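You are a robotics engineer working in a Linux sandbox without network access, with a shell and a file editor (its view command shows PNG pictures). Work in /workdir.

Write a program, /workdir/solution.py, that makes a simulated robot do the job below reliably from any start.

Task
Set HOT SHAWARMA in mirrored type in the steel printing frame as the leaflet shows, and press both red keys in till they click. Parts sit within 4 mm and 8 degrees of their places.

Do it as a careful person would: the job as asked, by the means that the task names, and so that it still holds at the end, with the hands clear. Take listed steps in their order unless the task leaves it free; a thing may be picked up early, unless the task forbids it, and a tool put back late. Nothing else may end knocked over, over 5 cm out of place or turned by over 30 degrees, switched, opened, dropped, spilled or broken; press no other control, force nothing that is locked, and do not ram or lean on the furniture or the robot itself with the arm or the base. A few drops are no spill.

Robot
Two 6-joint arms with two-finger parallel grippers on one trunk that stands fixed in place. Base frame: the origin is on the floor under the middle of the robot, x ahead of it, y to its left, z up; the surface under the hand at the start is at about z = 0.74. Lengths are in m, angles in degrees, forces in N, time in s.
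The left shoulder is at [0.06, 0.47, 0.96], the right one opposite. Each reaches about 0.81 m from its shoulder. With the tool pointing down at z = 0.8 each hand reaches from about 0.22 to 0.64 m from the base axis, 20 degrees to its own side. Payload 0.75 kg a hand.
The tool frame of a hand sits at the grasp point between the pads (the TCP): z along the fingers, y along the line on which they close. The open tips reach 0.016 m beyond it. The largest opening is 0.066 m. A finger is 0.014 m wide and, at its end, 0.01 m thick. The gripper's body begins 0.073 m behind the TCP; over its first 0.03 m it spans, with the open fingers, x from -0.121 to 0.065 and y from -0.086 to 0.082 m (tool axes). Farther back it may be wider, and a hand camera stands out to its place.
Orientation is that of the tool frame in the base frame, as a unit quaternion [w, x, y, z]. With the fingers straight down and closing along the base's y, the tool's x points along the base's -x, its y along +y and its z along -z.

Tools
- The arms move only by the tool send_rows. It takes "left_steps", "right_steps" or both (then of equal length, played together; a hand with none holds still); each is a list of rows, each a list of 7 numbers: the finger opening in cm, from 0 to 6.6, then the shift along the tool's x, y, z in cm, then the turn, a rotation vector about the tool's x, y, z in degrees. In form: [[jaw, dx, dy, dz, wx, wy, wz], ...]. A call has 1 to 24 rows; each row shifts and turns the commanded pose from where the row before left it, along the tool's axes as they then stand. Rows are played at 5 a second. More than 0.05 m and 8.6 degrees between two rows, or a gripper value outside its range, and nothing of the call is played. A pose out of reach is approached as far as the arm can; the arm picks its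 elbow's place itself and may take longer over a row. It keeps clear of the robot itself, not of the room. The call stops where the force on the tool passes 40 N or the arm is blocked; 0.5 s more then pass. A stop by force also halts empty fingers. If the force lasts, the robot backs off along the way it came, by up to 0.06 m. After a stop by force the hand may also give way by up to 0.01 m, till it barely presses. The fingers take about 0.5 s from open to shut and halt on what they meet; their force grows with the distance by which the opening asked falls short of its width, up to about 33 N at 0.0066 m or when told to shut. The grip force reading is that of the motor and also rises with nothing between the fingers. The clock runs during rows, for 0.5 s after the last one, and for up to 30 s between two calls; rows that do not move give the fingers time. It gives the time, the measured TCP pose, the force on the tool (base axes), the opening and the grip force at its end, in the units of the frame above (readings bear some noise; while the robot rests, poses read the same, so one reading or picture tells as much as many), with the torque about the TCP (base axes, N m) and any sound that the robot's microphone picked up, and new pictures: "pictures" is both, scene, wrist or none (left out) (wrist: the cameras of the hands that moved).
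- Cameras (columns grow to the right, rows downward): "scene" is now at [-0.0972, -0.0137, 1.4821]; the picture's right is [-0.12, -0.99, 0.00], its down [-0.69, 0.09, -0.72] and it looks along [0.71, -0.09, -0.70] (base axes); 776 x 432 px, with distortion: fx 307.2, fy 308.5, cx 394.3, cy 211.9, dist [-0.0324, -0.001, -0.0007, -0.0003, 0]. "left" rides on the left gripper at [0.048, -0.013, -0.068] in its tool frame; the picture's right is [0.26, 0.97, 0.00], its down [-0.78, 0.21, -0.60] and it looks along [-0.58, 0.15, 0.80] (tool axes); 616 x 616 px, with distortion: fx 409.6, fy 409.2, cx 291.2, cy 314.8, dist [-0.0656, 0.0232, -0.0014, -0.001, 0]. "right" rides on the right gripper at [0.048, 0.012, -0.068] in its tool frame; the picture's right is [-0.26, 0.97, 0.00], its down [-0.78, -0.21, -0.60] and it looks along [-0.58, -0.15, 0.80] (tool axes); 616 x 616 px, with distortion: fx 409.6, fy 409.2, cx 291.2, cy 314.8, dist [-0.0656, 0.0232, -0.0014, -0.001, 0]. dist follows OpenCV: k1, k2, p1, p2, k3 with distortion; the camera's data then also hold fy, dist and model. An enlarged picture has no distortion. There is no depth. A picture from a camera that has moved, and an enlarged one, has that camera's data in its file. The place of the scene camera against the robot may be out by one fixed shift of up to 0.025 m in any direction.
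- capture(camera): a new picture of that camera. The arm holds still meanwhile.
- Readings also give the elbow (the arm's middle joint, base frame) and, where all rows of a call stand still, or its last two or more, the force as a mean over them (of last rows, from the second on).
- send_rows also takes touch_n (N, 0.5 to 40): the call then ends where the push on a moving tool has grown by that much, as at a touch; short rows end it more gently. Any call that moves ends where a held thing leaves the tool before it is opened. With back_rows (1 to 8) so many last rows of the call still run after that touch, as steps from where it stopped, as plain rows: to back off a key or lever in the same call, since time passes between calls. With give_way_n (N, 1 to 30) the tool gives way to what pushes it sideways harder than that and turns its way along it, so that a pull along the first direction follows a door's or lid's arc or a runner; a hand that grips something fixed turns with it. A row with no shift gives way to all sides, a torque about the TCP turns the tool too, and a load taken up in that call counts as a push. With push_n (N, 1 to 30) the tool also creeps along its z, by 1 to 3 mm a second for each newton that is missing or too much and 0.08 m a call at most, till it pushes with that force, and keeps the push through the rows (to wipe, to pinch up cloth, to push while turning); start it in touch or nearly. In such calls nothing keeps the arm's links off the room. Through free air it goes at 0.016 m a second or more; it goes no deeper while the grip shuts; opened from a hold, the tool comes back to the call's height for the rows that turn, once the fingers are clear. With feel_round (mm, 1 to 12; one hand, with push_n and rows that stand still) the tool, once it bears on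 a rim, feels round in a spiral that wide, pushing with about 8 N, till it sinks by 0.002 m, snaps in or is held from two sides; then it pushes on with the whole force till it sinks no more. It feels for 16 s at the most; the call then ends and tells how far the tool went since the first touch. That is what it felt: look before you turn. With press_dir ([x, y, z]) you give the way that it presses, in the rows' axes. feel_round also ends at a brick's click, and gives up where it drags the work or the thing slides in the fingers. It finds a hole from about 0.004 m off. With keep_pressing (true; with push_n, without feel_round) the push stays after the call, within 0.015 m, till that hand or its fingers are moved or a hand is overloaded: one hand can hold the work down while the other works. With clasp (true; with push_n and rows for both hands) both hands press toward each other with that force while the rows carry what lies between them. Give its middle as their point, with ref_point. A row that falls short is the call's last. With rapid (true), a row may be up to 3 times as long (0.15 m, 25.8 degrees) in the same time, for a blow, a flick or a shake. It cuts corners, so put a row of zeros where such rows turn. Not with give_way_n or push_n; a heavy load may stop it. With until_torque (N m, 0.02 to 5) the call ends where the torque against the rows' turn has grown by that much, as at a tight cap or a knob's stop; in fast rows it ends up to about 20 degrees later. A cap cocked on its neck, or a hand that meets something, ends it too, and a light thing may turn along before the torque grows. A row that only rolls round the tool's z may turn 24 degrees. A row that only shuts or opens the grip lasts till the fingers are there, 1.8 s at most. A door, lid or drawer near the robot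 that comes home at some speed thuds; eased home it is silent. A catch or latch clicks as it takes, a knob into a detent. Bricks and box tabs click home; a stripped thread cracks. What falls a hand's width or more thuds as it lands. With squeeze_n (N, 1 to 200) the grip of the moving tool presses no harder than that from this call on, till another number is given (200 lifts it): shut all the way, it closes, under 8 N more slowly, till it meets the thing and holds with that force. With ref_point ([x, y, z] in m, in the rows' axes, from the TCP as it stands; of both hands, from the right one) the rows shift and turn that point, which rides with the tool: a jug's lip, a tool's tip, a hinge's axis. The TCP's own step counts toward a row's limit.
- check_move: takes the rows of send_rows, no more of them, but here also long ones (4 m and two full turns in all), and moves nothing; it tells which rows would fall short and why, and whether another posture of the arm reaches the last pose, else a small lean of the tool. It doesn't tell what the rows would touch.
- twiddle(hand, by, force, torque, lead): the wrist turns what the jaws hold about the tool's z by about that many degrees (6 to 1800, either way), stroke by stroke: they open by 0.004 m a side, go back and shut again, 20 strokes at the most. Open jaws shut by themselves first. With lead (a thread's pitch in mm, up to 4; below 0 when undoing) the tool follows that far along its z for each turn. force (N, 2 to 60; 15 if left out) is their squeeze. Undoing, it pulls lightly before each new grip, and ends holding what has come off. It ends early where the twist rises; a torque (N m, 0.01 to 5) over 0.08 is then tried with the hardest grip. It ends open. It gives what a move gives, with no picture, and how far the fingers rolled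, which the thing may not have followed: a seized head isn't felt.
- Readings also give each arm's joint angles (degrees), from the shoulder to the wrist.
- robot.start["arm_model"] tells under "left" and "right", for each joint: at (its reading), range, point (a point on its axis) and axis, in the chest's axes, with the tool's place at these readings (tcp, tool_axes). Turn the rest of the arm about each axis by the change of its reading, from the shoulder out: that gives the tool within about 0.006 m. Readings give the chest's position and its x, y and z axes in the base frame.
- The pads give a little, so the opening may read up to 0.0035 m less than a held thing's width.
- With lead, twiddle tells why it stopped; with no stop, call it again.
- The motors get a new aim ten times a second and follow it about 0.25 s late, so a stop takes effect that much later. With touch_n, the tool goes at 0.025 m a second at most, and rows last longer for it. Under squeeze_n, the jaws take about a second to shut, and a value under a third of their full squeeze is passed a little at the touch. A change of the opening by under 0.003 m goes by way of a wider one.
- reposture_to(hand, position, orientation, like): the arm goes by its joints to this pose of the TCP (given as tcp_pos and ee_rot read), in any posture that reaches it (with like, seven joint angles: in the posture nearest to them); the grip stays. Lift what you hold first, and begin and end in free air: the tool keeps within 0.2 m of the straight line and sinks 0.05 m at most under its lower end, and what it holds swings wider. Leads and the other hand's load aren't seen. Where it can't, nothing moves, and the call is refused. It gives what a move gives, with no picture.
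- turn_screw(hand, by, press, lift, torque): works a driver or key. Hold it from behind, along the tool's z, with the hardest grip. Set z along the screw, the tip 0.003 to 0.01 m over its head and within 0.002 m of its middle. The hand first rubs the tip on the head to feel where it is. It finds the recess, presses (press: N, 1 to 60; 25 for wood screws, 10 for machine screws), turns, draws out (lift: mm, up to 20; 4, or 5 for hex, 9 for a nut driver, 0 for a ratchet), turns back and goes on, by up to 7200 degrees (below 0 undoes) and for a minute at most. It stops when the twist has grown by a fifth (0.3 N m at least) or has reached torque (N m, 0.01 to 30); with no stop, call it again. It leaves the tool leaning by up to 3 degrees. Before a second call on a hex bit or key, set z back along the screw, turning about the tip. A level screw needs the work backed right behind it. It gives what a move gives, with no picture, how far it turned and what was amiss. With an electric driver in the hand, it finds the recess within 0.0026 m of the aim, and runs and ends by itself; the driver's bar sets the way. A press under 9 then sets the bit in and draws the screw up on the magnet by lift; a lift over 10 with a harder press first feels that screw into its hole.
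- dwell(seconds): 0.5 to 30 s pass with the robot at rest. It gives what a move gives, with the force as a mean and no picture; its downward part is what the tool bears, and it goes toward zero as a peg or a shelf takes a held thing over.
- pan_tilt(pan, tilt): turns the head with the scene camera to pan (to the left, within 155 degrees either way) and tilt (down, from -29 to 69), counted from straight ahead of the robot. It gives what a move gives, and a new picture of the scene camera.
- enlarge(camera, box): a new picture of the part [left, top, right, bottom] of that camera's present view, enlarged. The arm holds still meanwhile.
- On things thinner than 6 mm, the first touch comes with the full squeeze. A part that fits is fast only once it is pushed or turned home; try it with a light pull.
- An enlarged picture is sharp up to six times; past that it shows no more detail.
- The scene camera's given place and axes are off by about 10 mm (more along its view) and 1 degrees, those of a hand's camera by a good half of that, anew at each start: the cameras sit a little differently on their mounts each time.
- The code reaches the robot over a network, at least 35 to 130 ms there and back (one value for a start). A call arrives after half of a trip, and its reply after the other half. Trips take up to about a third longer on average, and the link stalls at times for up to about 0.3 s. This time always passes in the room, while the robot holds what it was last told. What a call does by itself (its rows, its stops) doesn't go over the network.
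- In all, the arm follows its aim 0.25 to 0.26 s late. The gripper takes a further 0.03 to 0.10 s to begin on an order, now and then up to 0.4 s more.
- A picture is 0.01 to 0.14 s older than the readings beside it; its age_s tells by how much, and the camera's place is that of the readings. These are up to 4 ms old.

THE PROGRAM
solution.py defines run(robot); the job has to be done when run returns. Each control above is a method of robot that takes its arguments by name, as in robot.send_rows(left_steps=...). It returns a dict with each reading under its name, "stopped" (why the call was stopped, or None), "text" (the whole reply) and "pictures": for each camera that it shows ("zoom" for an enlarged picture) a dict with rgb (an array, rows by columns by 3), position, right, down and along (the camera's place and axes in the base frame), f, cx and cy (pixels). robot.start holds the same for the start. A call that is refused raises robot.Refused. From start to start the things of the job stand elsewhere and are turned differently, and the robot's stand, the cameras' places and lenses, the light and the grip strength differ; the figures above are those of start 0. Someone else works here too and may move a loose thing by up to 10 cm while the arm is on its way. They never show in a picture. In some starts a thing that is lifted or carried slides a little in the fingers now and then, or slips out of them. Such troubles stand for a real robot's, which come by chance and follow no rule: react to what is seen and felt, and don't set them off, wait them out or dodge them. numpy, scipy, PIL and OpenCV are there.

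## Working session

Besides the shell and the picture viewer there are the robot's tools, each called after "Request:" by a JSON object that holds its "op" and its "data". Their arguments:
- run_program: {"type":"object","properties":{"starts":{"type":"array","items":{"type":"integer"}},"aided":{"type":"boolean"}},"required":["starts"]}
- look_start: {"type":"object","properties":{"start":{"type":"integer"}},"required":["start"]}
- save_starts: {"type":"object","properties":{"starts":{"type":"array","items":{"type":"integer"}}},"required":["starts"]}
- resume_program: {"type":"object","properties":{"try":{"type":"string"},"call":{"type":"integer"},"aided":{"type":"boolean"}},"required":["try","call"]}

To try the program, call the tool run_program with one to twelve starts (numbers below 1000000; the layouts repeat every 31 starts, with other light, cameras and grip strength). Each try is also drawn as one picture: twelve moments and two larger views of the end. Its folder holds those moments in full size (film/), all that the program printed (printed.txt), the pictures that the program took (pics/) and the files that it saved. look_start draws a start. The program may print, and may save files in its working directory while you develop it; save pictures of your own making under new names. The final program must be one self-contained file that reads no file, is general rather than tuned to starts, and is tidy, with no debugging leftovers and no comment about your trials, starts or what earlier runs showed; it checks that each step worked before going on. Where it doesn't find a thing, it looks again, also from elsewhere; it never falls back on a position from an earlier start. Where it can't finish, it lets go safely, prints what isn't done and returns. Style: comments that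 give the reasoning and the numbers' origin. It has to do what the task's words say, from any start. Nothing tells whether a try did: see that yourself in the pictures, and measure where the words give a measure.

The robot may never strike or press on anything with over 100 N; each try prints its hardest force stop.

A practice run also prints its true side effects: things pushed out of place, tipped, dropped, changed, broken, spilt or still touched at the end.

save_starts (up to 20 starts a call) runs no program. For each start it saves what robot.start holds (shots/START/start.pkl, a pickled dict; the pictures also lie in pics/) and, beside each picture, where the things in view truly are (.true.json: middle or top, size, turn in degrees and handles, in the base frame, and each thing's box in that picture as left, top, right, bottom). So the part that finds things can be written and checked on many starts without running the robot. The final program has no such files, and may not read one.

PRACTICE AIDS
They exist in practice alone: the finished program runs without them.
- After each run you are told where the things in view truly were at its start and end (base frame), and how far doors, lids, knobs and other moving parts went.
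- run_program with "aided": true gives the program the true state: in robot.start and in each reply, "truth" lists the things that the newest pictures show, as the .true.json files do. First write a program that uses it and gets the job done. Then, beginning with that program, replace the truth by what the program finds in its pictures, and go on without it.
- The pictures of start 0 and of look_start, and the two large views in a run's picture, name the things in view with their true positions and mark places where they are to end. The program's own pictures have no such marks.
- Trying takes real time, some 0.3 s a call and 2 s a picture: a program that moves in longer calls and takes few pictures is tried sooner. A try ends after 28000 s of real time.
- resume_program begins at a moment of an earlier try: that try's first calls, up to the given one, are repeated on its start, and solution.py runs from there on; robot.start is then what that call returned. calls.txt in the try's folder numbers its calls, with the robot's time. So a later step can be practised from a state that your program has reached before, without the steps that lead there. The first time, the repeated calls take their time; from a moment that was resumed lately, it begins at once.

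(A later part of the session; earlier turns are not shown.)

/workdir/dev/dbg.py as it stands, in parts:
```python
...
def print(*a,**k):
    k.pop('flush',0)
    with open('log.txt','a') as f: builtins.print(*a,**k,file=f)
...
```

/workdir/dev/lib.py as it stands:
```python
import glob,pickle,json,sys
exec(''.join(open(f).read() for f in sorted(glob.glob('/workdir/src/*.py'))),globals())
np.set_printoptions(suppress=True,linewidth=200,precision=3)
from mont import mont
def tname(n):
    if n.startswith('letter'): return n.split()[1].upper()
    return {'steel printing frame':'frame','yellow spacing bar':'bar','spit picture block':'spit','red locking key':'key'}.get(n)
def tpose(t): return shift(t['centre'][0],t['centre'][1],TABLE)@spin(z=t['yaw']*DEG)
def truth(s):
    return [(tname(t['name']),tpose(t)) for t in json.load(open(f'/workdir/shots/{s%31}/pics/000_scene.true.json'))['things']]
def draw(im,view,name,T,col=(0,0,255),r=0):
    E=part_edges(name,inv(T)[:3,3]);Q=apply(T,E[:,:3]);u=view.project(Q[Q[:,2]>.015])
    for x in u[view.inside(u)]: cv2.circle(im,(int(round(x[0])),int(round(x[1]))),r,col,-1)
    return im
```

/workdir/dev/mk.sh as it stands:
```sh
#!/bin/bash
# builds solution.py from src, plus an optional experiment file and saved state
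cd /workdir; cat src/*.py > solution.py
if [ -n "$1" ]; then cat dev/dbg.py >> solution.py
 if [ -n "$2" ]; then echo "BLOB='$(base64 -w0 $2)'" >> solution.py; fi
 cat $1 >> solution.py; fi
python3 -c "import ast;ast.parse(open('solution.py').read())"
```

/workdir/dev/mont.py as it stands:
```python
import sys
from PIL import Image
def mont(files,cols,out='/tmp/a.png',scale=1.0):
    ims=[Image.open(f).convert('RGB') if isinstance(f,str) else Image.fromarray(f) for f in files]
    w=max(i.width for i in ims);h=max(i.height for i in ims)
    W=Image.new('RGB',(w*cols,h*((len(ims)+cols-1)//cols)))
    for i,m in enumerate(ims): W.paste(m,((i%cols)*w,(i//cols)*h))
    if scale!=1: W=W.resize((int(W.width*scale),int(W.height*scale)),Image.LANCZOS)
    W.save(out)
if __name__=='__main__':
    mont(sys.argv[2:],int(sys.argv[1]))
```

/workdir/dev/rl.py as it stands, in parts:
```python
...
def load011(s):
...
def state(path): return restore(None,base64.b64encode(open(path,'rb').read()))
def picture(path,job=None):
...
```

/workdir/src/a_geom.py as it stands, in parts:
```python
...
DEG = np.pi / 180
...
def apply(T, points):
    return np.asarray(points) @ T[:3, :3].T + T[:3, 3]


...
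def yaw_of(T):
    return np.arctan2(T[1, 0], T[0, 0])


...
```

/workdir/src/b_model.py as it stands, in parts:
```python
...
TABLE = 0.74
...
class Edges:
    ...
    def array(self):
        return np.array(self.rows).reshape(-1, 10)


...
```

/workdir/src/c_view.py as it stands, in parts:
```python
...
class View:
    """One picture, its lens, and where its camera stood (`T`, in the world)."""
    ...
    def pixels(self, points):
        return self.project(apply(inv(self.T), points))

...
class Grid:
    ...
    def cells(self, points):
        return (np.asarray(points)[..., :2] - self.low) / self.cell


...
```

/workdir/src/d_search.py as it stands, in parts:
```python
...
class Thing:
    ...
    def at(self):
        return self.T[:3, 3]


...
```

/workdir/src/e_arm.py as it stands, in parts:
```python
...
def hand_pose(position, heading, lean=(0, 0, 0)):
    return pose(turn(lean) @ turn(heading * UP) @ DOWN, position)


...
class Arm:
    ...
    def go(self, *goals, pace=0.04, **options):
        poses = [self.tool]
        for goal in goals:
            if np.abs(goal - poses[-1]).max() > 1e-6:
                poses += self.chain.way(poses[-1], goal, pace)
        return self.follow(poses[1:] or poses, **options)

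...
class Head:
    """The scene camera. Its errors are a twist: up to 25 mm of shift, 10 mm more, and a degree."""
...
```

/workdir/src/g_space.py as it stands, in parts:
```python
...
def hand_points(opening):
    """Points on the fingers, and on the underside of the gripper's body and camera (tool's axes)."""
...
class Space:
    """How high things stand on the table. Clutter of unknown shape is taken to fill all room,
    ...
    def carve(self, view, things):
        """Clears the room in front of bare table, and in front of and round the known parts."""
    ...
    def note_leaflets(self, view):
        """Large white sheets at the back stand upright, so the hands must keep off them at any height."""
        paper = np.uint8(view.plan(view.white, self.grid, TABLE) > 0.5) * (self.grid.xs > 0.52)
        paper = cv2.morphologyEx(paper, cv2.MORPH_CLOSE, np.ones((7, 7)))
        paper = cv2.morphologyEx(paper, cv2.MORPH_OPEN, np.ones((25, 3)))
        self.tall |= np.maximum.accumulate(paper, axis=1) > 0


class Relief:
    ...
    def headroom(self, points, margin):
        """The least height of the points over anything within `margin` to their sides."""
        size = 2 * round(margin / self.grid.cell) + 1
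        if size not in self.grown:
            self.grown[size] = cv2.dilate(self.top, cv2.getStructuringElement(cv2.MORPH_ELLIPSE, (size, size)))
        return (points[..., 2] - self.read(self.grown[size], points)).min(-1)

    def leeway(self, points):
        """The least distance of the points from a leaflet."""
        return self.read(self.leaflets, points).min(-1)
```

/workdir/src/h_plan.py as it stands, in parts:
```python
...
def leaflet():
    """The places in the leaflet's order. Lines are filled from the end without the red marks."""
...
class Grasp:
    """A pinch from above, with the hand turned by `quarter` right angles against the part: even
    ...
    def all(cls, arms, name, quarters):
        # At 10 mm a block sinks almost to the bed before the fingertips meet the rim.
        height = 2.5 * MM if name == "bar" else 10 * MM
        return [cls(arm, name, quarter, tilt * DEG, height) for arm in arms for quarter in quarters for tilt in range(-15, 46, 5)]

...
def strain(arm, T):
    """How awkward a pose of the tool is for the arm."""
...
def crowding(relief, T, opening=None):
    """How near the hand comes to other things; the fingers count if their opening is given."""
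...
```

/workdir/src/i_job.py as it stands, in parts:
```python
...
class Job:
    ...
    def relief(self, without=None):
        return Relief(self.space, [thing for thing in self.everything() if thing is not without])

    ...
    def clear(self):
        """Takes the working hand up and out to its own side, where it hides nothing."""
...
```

```bash
cd /workdir/dev; cat > t29.py <<'E'
from rl import *
import time
for s,name in ((0,'R'),(12,'H')):
    views,things,arms=load011(s)
    job=Job.__new__(Job);job.arms=[arms['right'],arms['left']];job.places=leaflet();job.space=Space();job.busy=None
    for v in views: job.space.carve(v,things)
    job.space.note_leaflets(views[0])
    job.frame=things[0];job.things=[t for t in things[1:] if t.at[0]<.68]
    r=job.relief()
    im=cv2.applyColorMap(np.uint8(np.clip((r.top-TABLE)/.06*255,0,255)),cv2.COLORMAP_JET);im[job.space.tall]=255
    im=cv2.resize(im,None,fx=3,fy=3,interpolation=0)
    for t in job.things: cv2.putText(im,t.name[0],tuple(np.int32(r.grid.cells(t.at)*3)),0,.6,(0,0,0),2)
    cv2.imwrite(f'/tmp/r{s}.png',im[:,:][::1])
    for t in job.things:
        if t.name==name:
            print(s,t.at,yaw_of(t.T)/DEG)
            rel=job.relief(t)
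            for g in Grasp.all(job.arms,name,range(4)):
                T=t.T@g.tool
                if strain(g.arm,T)<np.inf and round(g.tilt/DEG)%15==0:
                    f,b=(apply(T,p) for p in hand_points(g.opening))
                    print(g.arm.side,g.quarter,round(g.tilt/DEG),'%.1f'%strain(g.arm,T),crowding(rel,T,g.opening),'lee %.3f body %.3f fing %.3f'%(rel.leeway(b),rel.headroom(b,.005),rel.headroom(f,0)))
E
python3 t29.py; python3 mont.py 2 /tmp/r0.png /tmp/r12.png
```

```text
0 [0.36 0.12 0.74] -141.32463114466606
right 2 30 0.6 inf lee 0.171 body 0.036 fing -0.025
right 2 45 0.0 inf lee 0.204 body -0.007 fing -0.029
left 0 -15 0.0 inf lee 0.189 body 0.019 fing -0.028
left 0 0 0.0 inf lee 0.169 body 0.035 fing -0.030
left 0 15 0.0 inf lee 0.148 body 0.016 fing -0.031
left 0 30 0.0 inf lee 0.128 body -0.005 fing -0.032
left 0 45 0.0 inf lee 0.115 body -0.029 fing -0.033
left 1 -15 0.0 inf lee 0.150 body 0.041 fing -0.009
left 1 0 0.0 inf lee 0.151 body 0.035 fing -0.016
left 1 15 0.0 inf lee 0.149 body 0.017 fing -0.018
left 1 30 0.0 inf lee 0.150 body -0.005 fing -0.020
left 1 45 0.0 inf lee 0.150 body -0.029 fing -0.024
left 2 -15 0.0 inf lee 0.088 body 0.019 fing -0.031
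left 2 0 0.0 inf lee 0.112 body 0.053 fing -0.030
left 2 15 0.0 inf lee 0.138 body 0.046 fing -0.028
left 2 30 0.0 inf lee 0.171 body 0.036 fing -0.025
left 2 45 0.0 inf lee 0.204 body -0.007 fing -0.029
12 [0.61 0.18 0.74] 140.47396009467758
left 2 15 0.9 inf lee -0.050 body 0.060 fing 0.011
left 2 30 0.0 inf lee -0.025 body 0.042 fing 0.011
left 2 45 0.0 inf lee 0.002 body 0.018 fing 0.011
12 [ 0.61 -0.24  0.74] 13.42343747032626
right 0 15 0.1 inf lee -0.017 body 0.021 fing 0.010
right 0 30 0.0 inf lee -0.014 body -0.001 fing 0.010
right 0 45 0.0 inf lee 0.017 body -0.025 fing 0.006
right 1 0 3.0 5.135000117123127 lee 0.007 body 0.033 fing 0.004
right 1 15 2.4 inf lee -0.017 body 0.015 fing 0.004
right 1 30 2.3 inf lee -0.033 body -0.007 fing 0.004
right 1 45 2.6 inf lee -0.045 body -0.031 fing 0.007
right 3 -15 2.3 inf lee -0.055 body 0.016 fing 0.004
right 3 0 2.9 inf lee -0.048 body 0.051 fing 0.004
```

View /tmp/a.png

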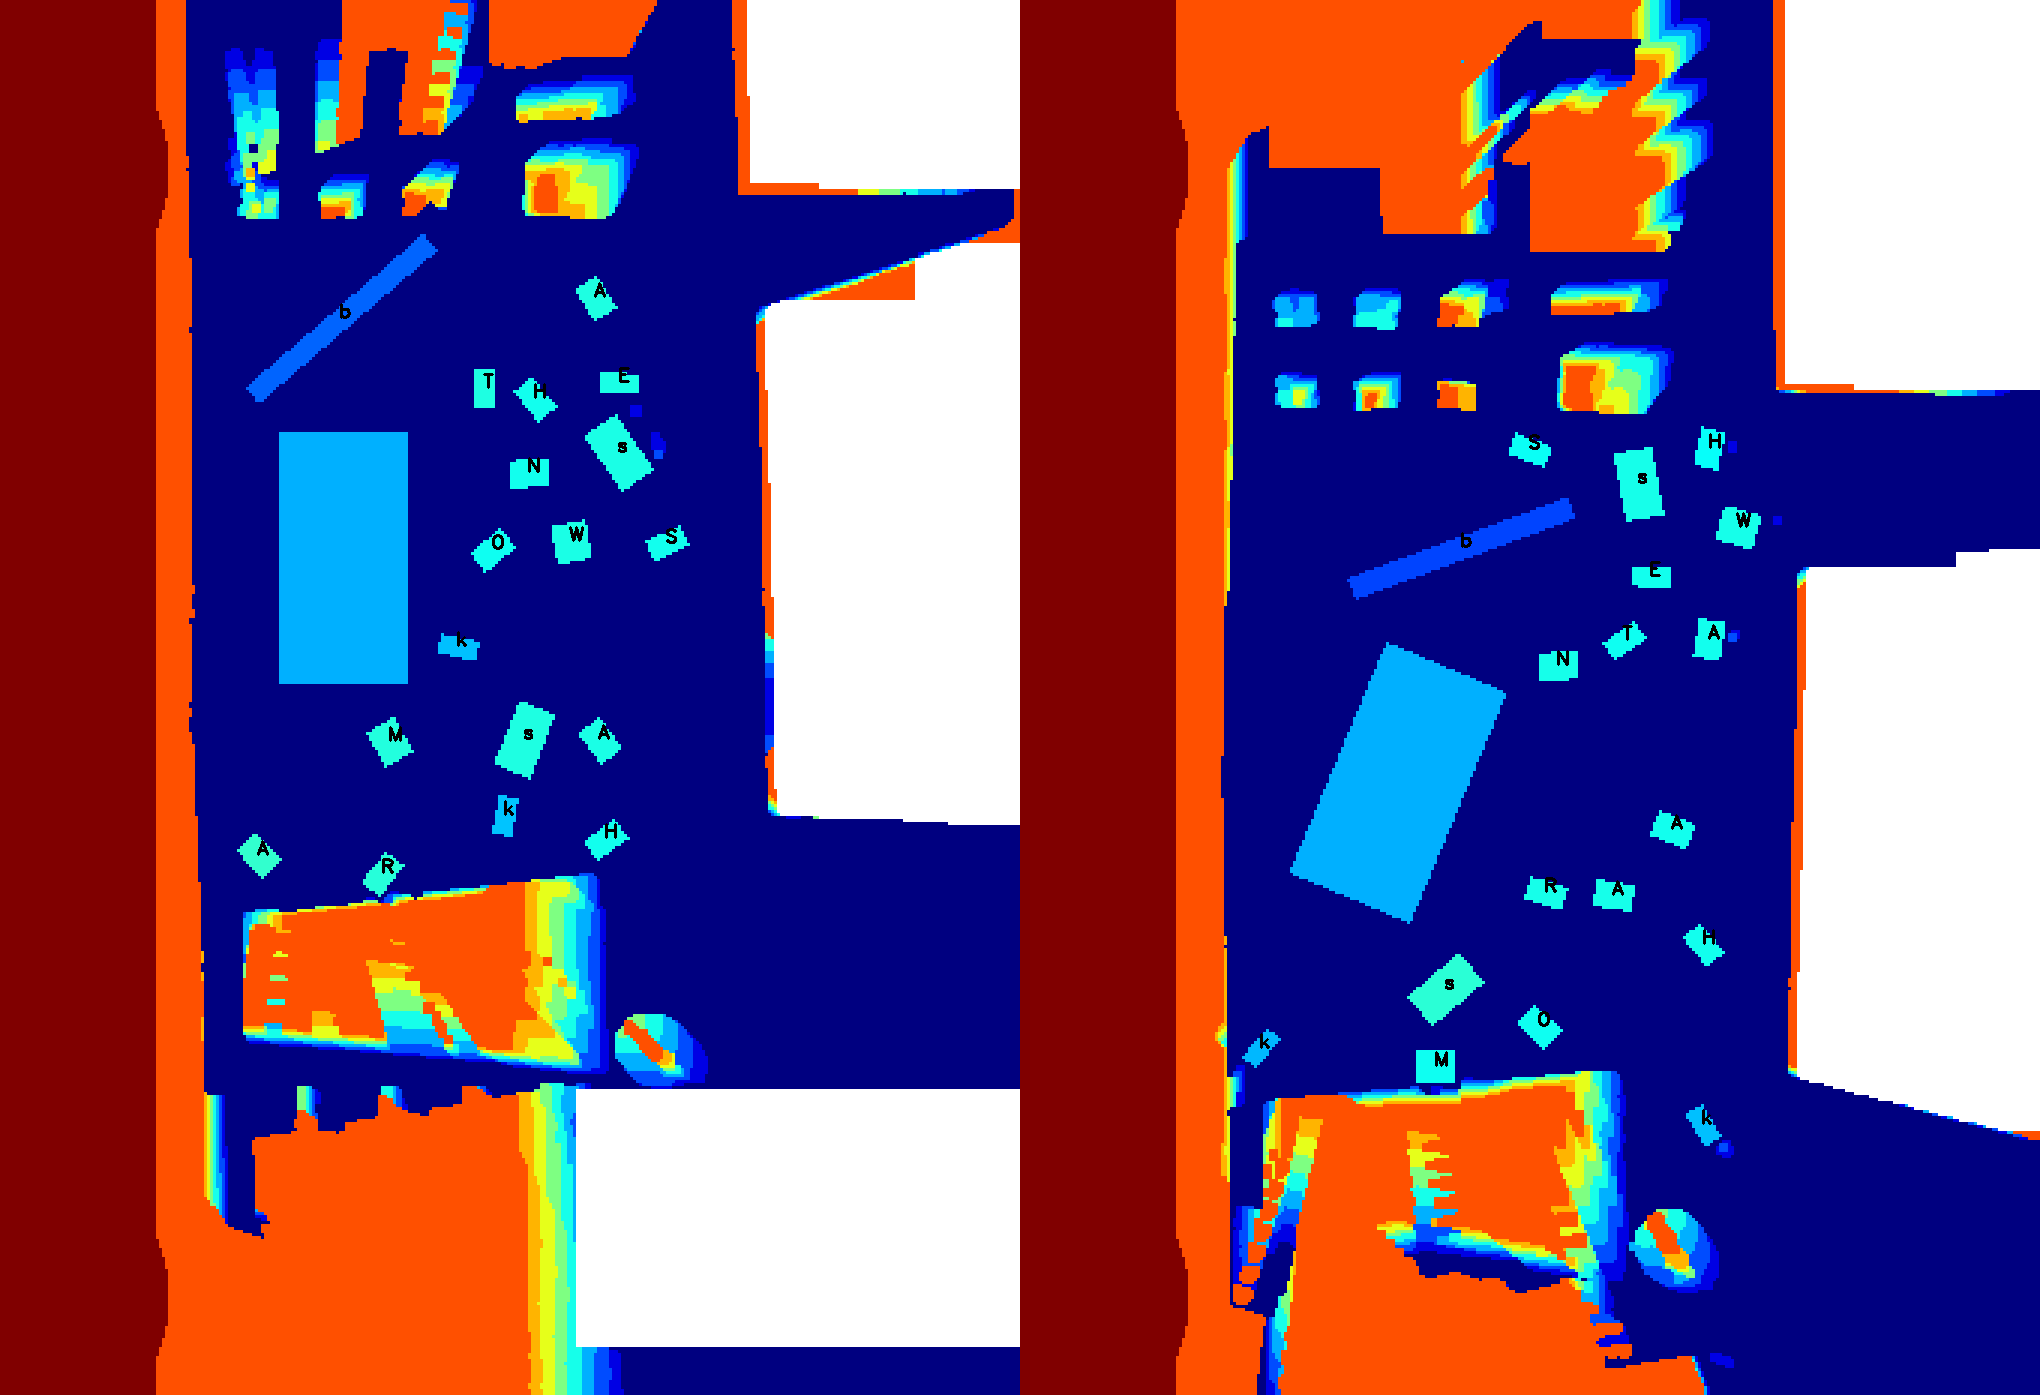

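```bash
cd /workdir; ls runs; ls runs/013_start0 | head -30; ls runs/013_start0/pics | head -80; ls runs/013_start0/film
```

```text
002_start1
003_start0
004_start0
005_start0
006_start0
007_start1
007_start11
007_start13
007_start9
008_start1
008_start9
009_start9
010_start1
010_start11
010_start9
011_start0
011_start12
011_start5
012_start0
013_start0
014_start0
015_start0
cal.st
calls.txt
film
film.png
p0.st
p1.st
p2.st
pics
printed.txt
solution.py
v001.jpg
v002.jpg
v003.jpg
v004.jpg
v005.jpg
v006.jpg
v007.jpg
v008.jpg
v009.jpg
v010.jpg
v011.jpg
v012.jpg
000_left.json
000_left.png
000_right.json
000_right.png
000_scene.json
000_scene.png
006_scene.json
006_scene.png
007_zoom.json
007_zoom.png
008_zoom.json
008_zoom.png
009_zoom.json
009_zoom.png
010_zoom.json
010_zoom.png
012_zoom.json
012_zoom.png
015_right.json
015_right.png
018_right.json
018_right.png
021_right.json
021_right.png
024_right.json
024_right.png
027_right.json
027_right.png
030_right.json
030_right.png
033_right.json
033_right.png
036_right.json
036_right.png
043_left.json
043_left.png
046_left.json
046_left.png
049_left.json
049_left.png
052_left.json
052_left.png
055_left.json
055_left.png
058_left.json
058_left.png
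061_left.json
061_left.png
064_left.json
064_left.png
069_zoom.json
069_zoom.png
070_zoom.json
070_zoom.png
071_zoom.json
071_zoom.png
072_zoom.json
072_zoom.png
074_zoom.json
074_zoom.png
131_right.json
131_right.png
139_right.json
139_right.png
147_right.json
147_right.png
151_right.json
151_right.png
155_right.json
155_right.png
161_right.json
161_right.png
168_right.json
168_right.png
172_right.json
172_right.png
175_right.json
175_right.png
184_right.json
184_right.png
00_0s.png
01_17s.png
02_39s.png
03_62s.png
04_91s.png
05_104s.png
06_140s.png
07_167s.png
08_206s.png
09_250s.png
10_281s.png
11_314s.png
```

```bash
cd /workdir; python3 - <<'E'
from PIL import Image
import glob
for f in glob.glob('runs/013_start0/film/*')[:1]: print(Image.open(f).size)
E
python3 dev/mont.py 2 runs/013_start0/film/02_39s.png runs/013_start0/film/04_91s.png runs/013_start0/film/07_167s.png runs/013_start0/pics/069_zoom.png
```

```text
(640, 400)
```

View /tmp/a.png

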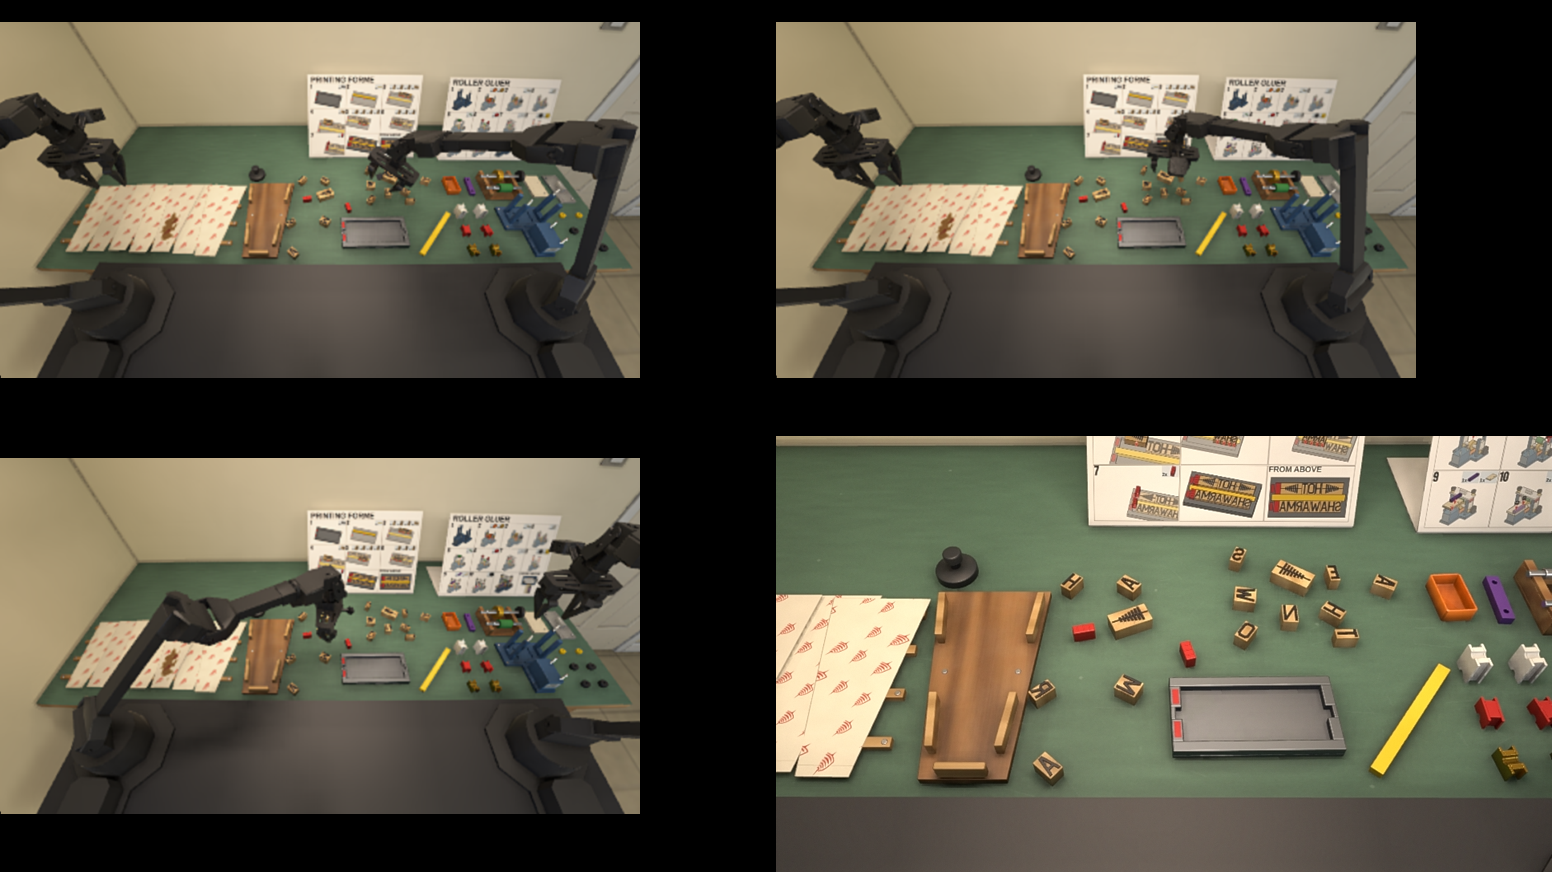

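```bash
cd /workdir; cat > dev/x9.py <<'E'
def run(robot):
    job=Job(robot)
    for job.busy in job.arms: job.clear()
    job.head=Head(robot)
    arm=job.arms[0]
    def snap(n):
        v=job.head.whole
        u=v.pixels(apply(arm.tool,[[0,0,-.08]]))[0]
        box=[int(x) for x in (u[0]-130,u[1]-90,u[0]+130,u[1]+90)]
        z=View(robot.enlarge(camera='scene',box=box)['pictures']['zoom'])
        im=z.rgb.copy()
        for P,c in zip(hand_points(.066),((255,0,0),(0,255,255))):
            for x in z.pixels(apply(arm.tool,P)): cv2.circle(im,(int(x[0]),int(x[1])),1,c,-1)
        im=np.uint8(255*(im/255.)**.55)
        cv2.imwrite('h%d.jpg'%n,im[...,::-1])
    for n,(h,l) in enumerate(((0,0),(90,0),(170,0),(90,50))):
        arm.go(hand_pose((.4,-.1,1.0),h*DEG,(0,-l*DEG,0)));snap(n)
E
dev/mk.sh dev/x9.py
```

```text
(no output)
```

Request:
{"op": "run_program", "data": {"starts": [0], "aided": true}}

```text
start 0: the program ran to its end; ended at 22 s after 13 calls; force stops 0; side effects: none; picture: runs/016_start0/film.png
truly, at the start (base frame, m): steel printing frame middle [0.322, -0.143, 0.749], turned -89.0 degrees; yellow spacing bar middle [0.321, -0.339, 0.746], turned -40.0 degrees; spit picture block middle [0.553, -0.226, 0.752], turned 56.0 degrees; letter h block middle [0.538, 0.095, 0.752], turned -126.0 degrees; letter o block middle [0.447, -0.146, 0.752], turned -126.0 degrees; letter t block middle [0.442, -0.281, 0.752], turned -179.0 degrees; spit picture block middle [0.471, 0.011, 0.752], turned -67.0 degrees; letter s block middle [0.592, -0.15, 0.752], turned 66.0 degrees; letter h block middle [0.484, -0.271, 0.752], turned -40.0 degrees; letter a block middle [0.534, 0.013, 0.752], turned -38.0 degrees; letter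 w block middle [0.512, -0.152, 0.752], turned 170.0 degrees; letter a block middle [0.536, -0.355, 0.752], turned 150.0 degrees; letter r block middle [0.353, 0.122, 0.752], turned -141.0 degrees; letter m block middle [0.359, 0.012, 0.752], turned 150.0 degrees; letter a block middle [0.249, 0.106, 0.752], turned -42.0 degrees; red locking key middle [0.453, 0.074, 0.75], turned -168.0 degrees
truly, at the end (base frame, m): steel printing frame middle [0.322, -0.143, 0.749], turned -89.0 degrees; yellow spacing bar middle [0.321, -0.339, 0.746], turned -40.0 degrees; spit picture block middle [0.553, -0.226, 0.752], turned 56.0 degrees; letter h block middle [0.538, 0.095, 0.752], turned -126.0 degrees; letter o block middle [0.447, -0.146, 0.752], turned -126.0 degrees; letter t block middle [0.442, -0.281, 0.752], turned -179.0 degrees; spit picture block middle [0.471, 0.011, 0.752], turned -67.0 degrees; letter s block middle [0.592, -0.15, 0.752], turned 66.0 degrees; letter h block middle [0.484, -0.271, 0.752], turned -40.0 degrees; letter a block middle [0.534, 0.013, 0.752], turned -38.0 degrees; letter w block middle [0.512, -0.152, 0.752], turned 170.0 degrees; letter r block middle [0.353, 0.122, 0.752], turned -141.0 degrees; letter m block middle [0.359, 0.012, 0.752], turned 150.0 degrees; letter a block middle [0.249, 0.106, 0.752], turned -42.0 degrees; red locking key middle [0.453, 0.074, 0.75], turned -168.0 degrees; red locking key middle [0.416, -0.066, 0.75], turned 105.0 degrees
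```

```bash
cd /workdir; python3 dev/mont.py 2 runs/016_start0/h?.jpg
```

```text
(no output)
```

View /tmp/a.png

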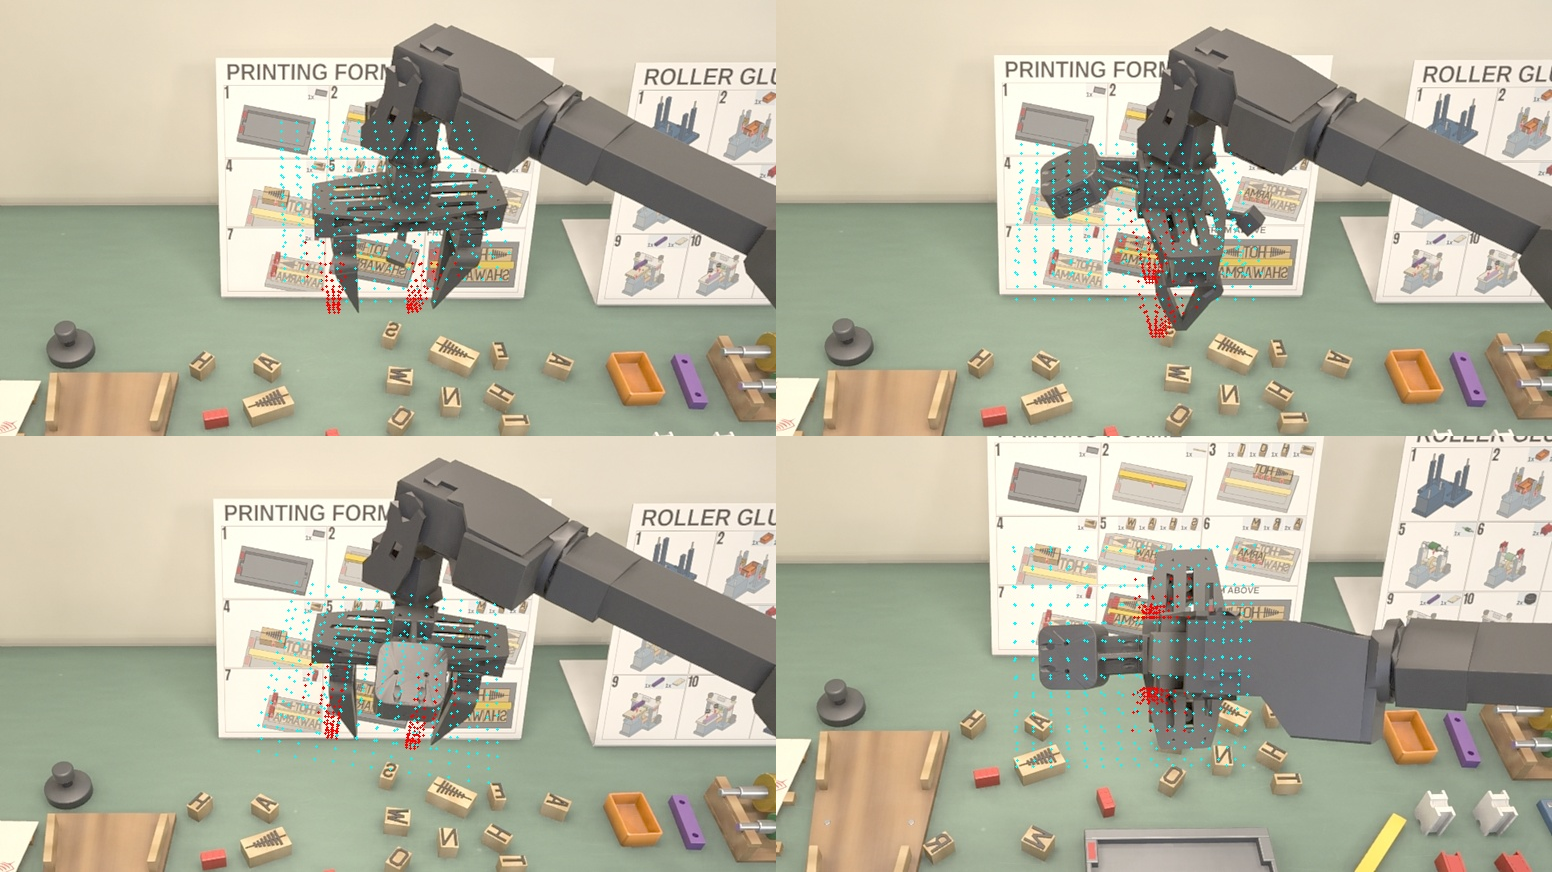

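```bash
cd /workdir/dev; cat > t30.py <<'E'
from rl import *
job=state('/workdir/runs/013_start0/cal.st')
v=picture('/workdir/runs/013_start0/pics/006_scene.png',job)
im=cv2.resize(v.rgb[60:210,350:700],None,fx=4,fy=4,interpolation=cv2.INTER_CUBIC)
cv2.imwrite('/tmp/a.png',im[...,::-1])
m=np.uint8(v.white);n,l,st,_=cv2.connectedComponentsWithStats(m)
print(st[st[:,4]>500])
E
python3 t30.py
```

```text
[[     0      0    776    432 274725]
 [   225      0    456    167  48132]
 [    81    197    218     87  11579]]
```

View /tmp/a.png

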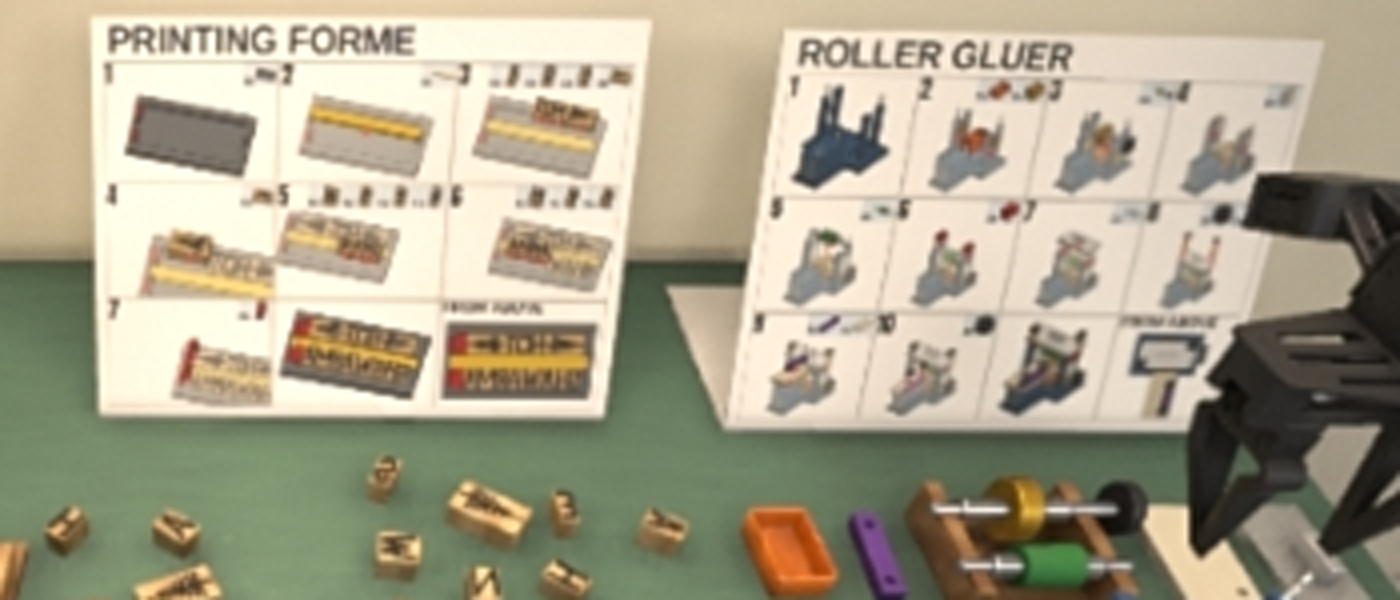

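```bash
cd /workdir/dev; cat >> t30.py <<'E'
def ray(u):
    p=cv2.undistortPoints(np.float64([[[350+(u[0]+.5)/4-.5,60+(u[1]+.5)/4-.5]]]),np.array([[v.f[0],0,v.centre[0]],[0,v.f[1],v.centre[1]],[0,0,1]]),v.dist)[0,0]
    return v.T[:3,:3]@np.r_[p,1]
e=v.T[:3,3]
for B,Tt in ((((101,416),(604,418)),((89,14),(652,19))),(((724,430),(1200,434)),((785,28),(1323,40)))):
    b=[e+ray(u)*(TABLE-e[2])/ray(u)[2] for u in B];print(b,np.linalg.norm(b[1]-b[0]))
    d=(b[1]-b[0]);d/=np.linalg.norm(d)
    for u,p in zip(Tt,b):
        r=ray(u);t=e+r*((p-e)@d)/(r@d);print(t-p,np.arctan2((t-p)[0],(t-p)[2])/DEG)
E
python3 t30.py
```

```text
[[     0      0    776    432 274725]
 [   225      0    456    167  48132]
 [    81    197    218     87  11579]]
[array([0.68, 0.07, 0.74]), array([ 0.67, -0.35,  0.74])] 0.42314674161623533
[ 0.13 -0.    0.28] 24.6471489042765
[ 0.15 -0.    0.26] 29.857234279799002
[array([ 0.66, -0.45,  0.74]), array([ 0.65, -0.86,  0.74])] 0.409163411914144
[ 0.15 -0.    0.26] 30.203775669732547
[ 0.14 -0.    0.27] 27.732608436826183
```

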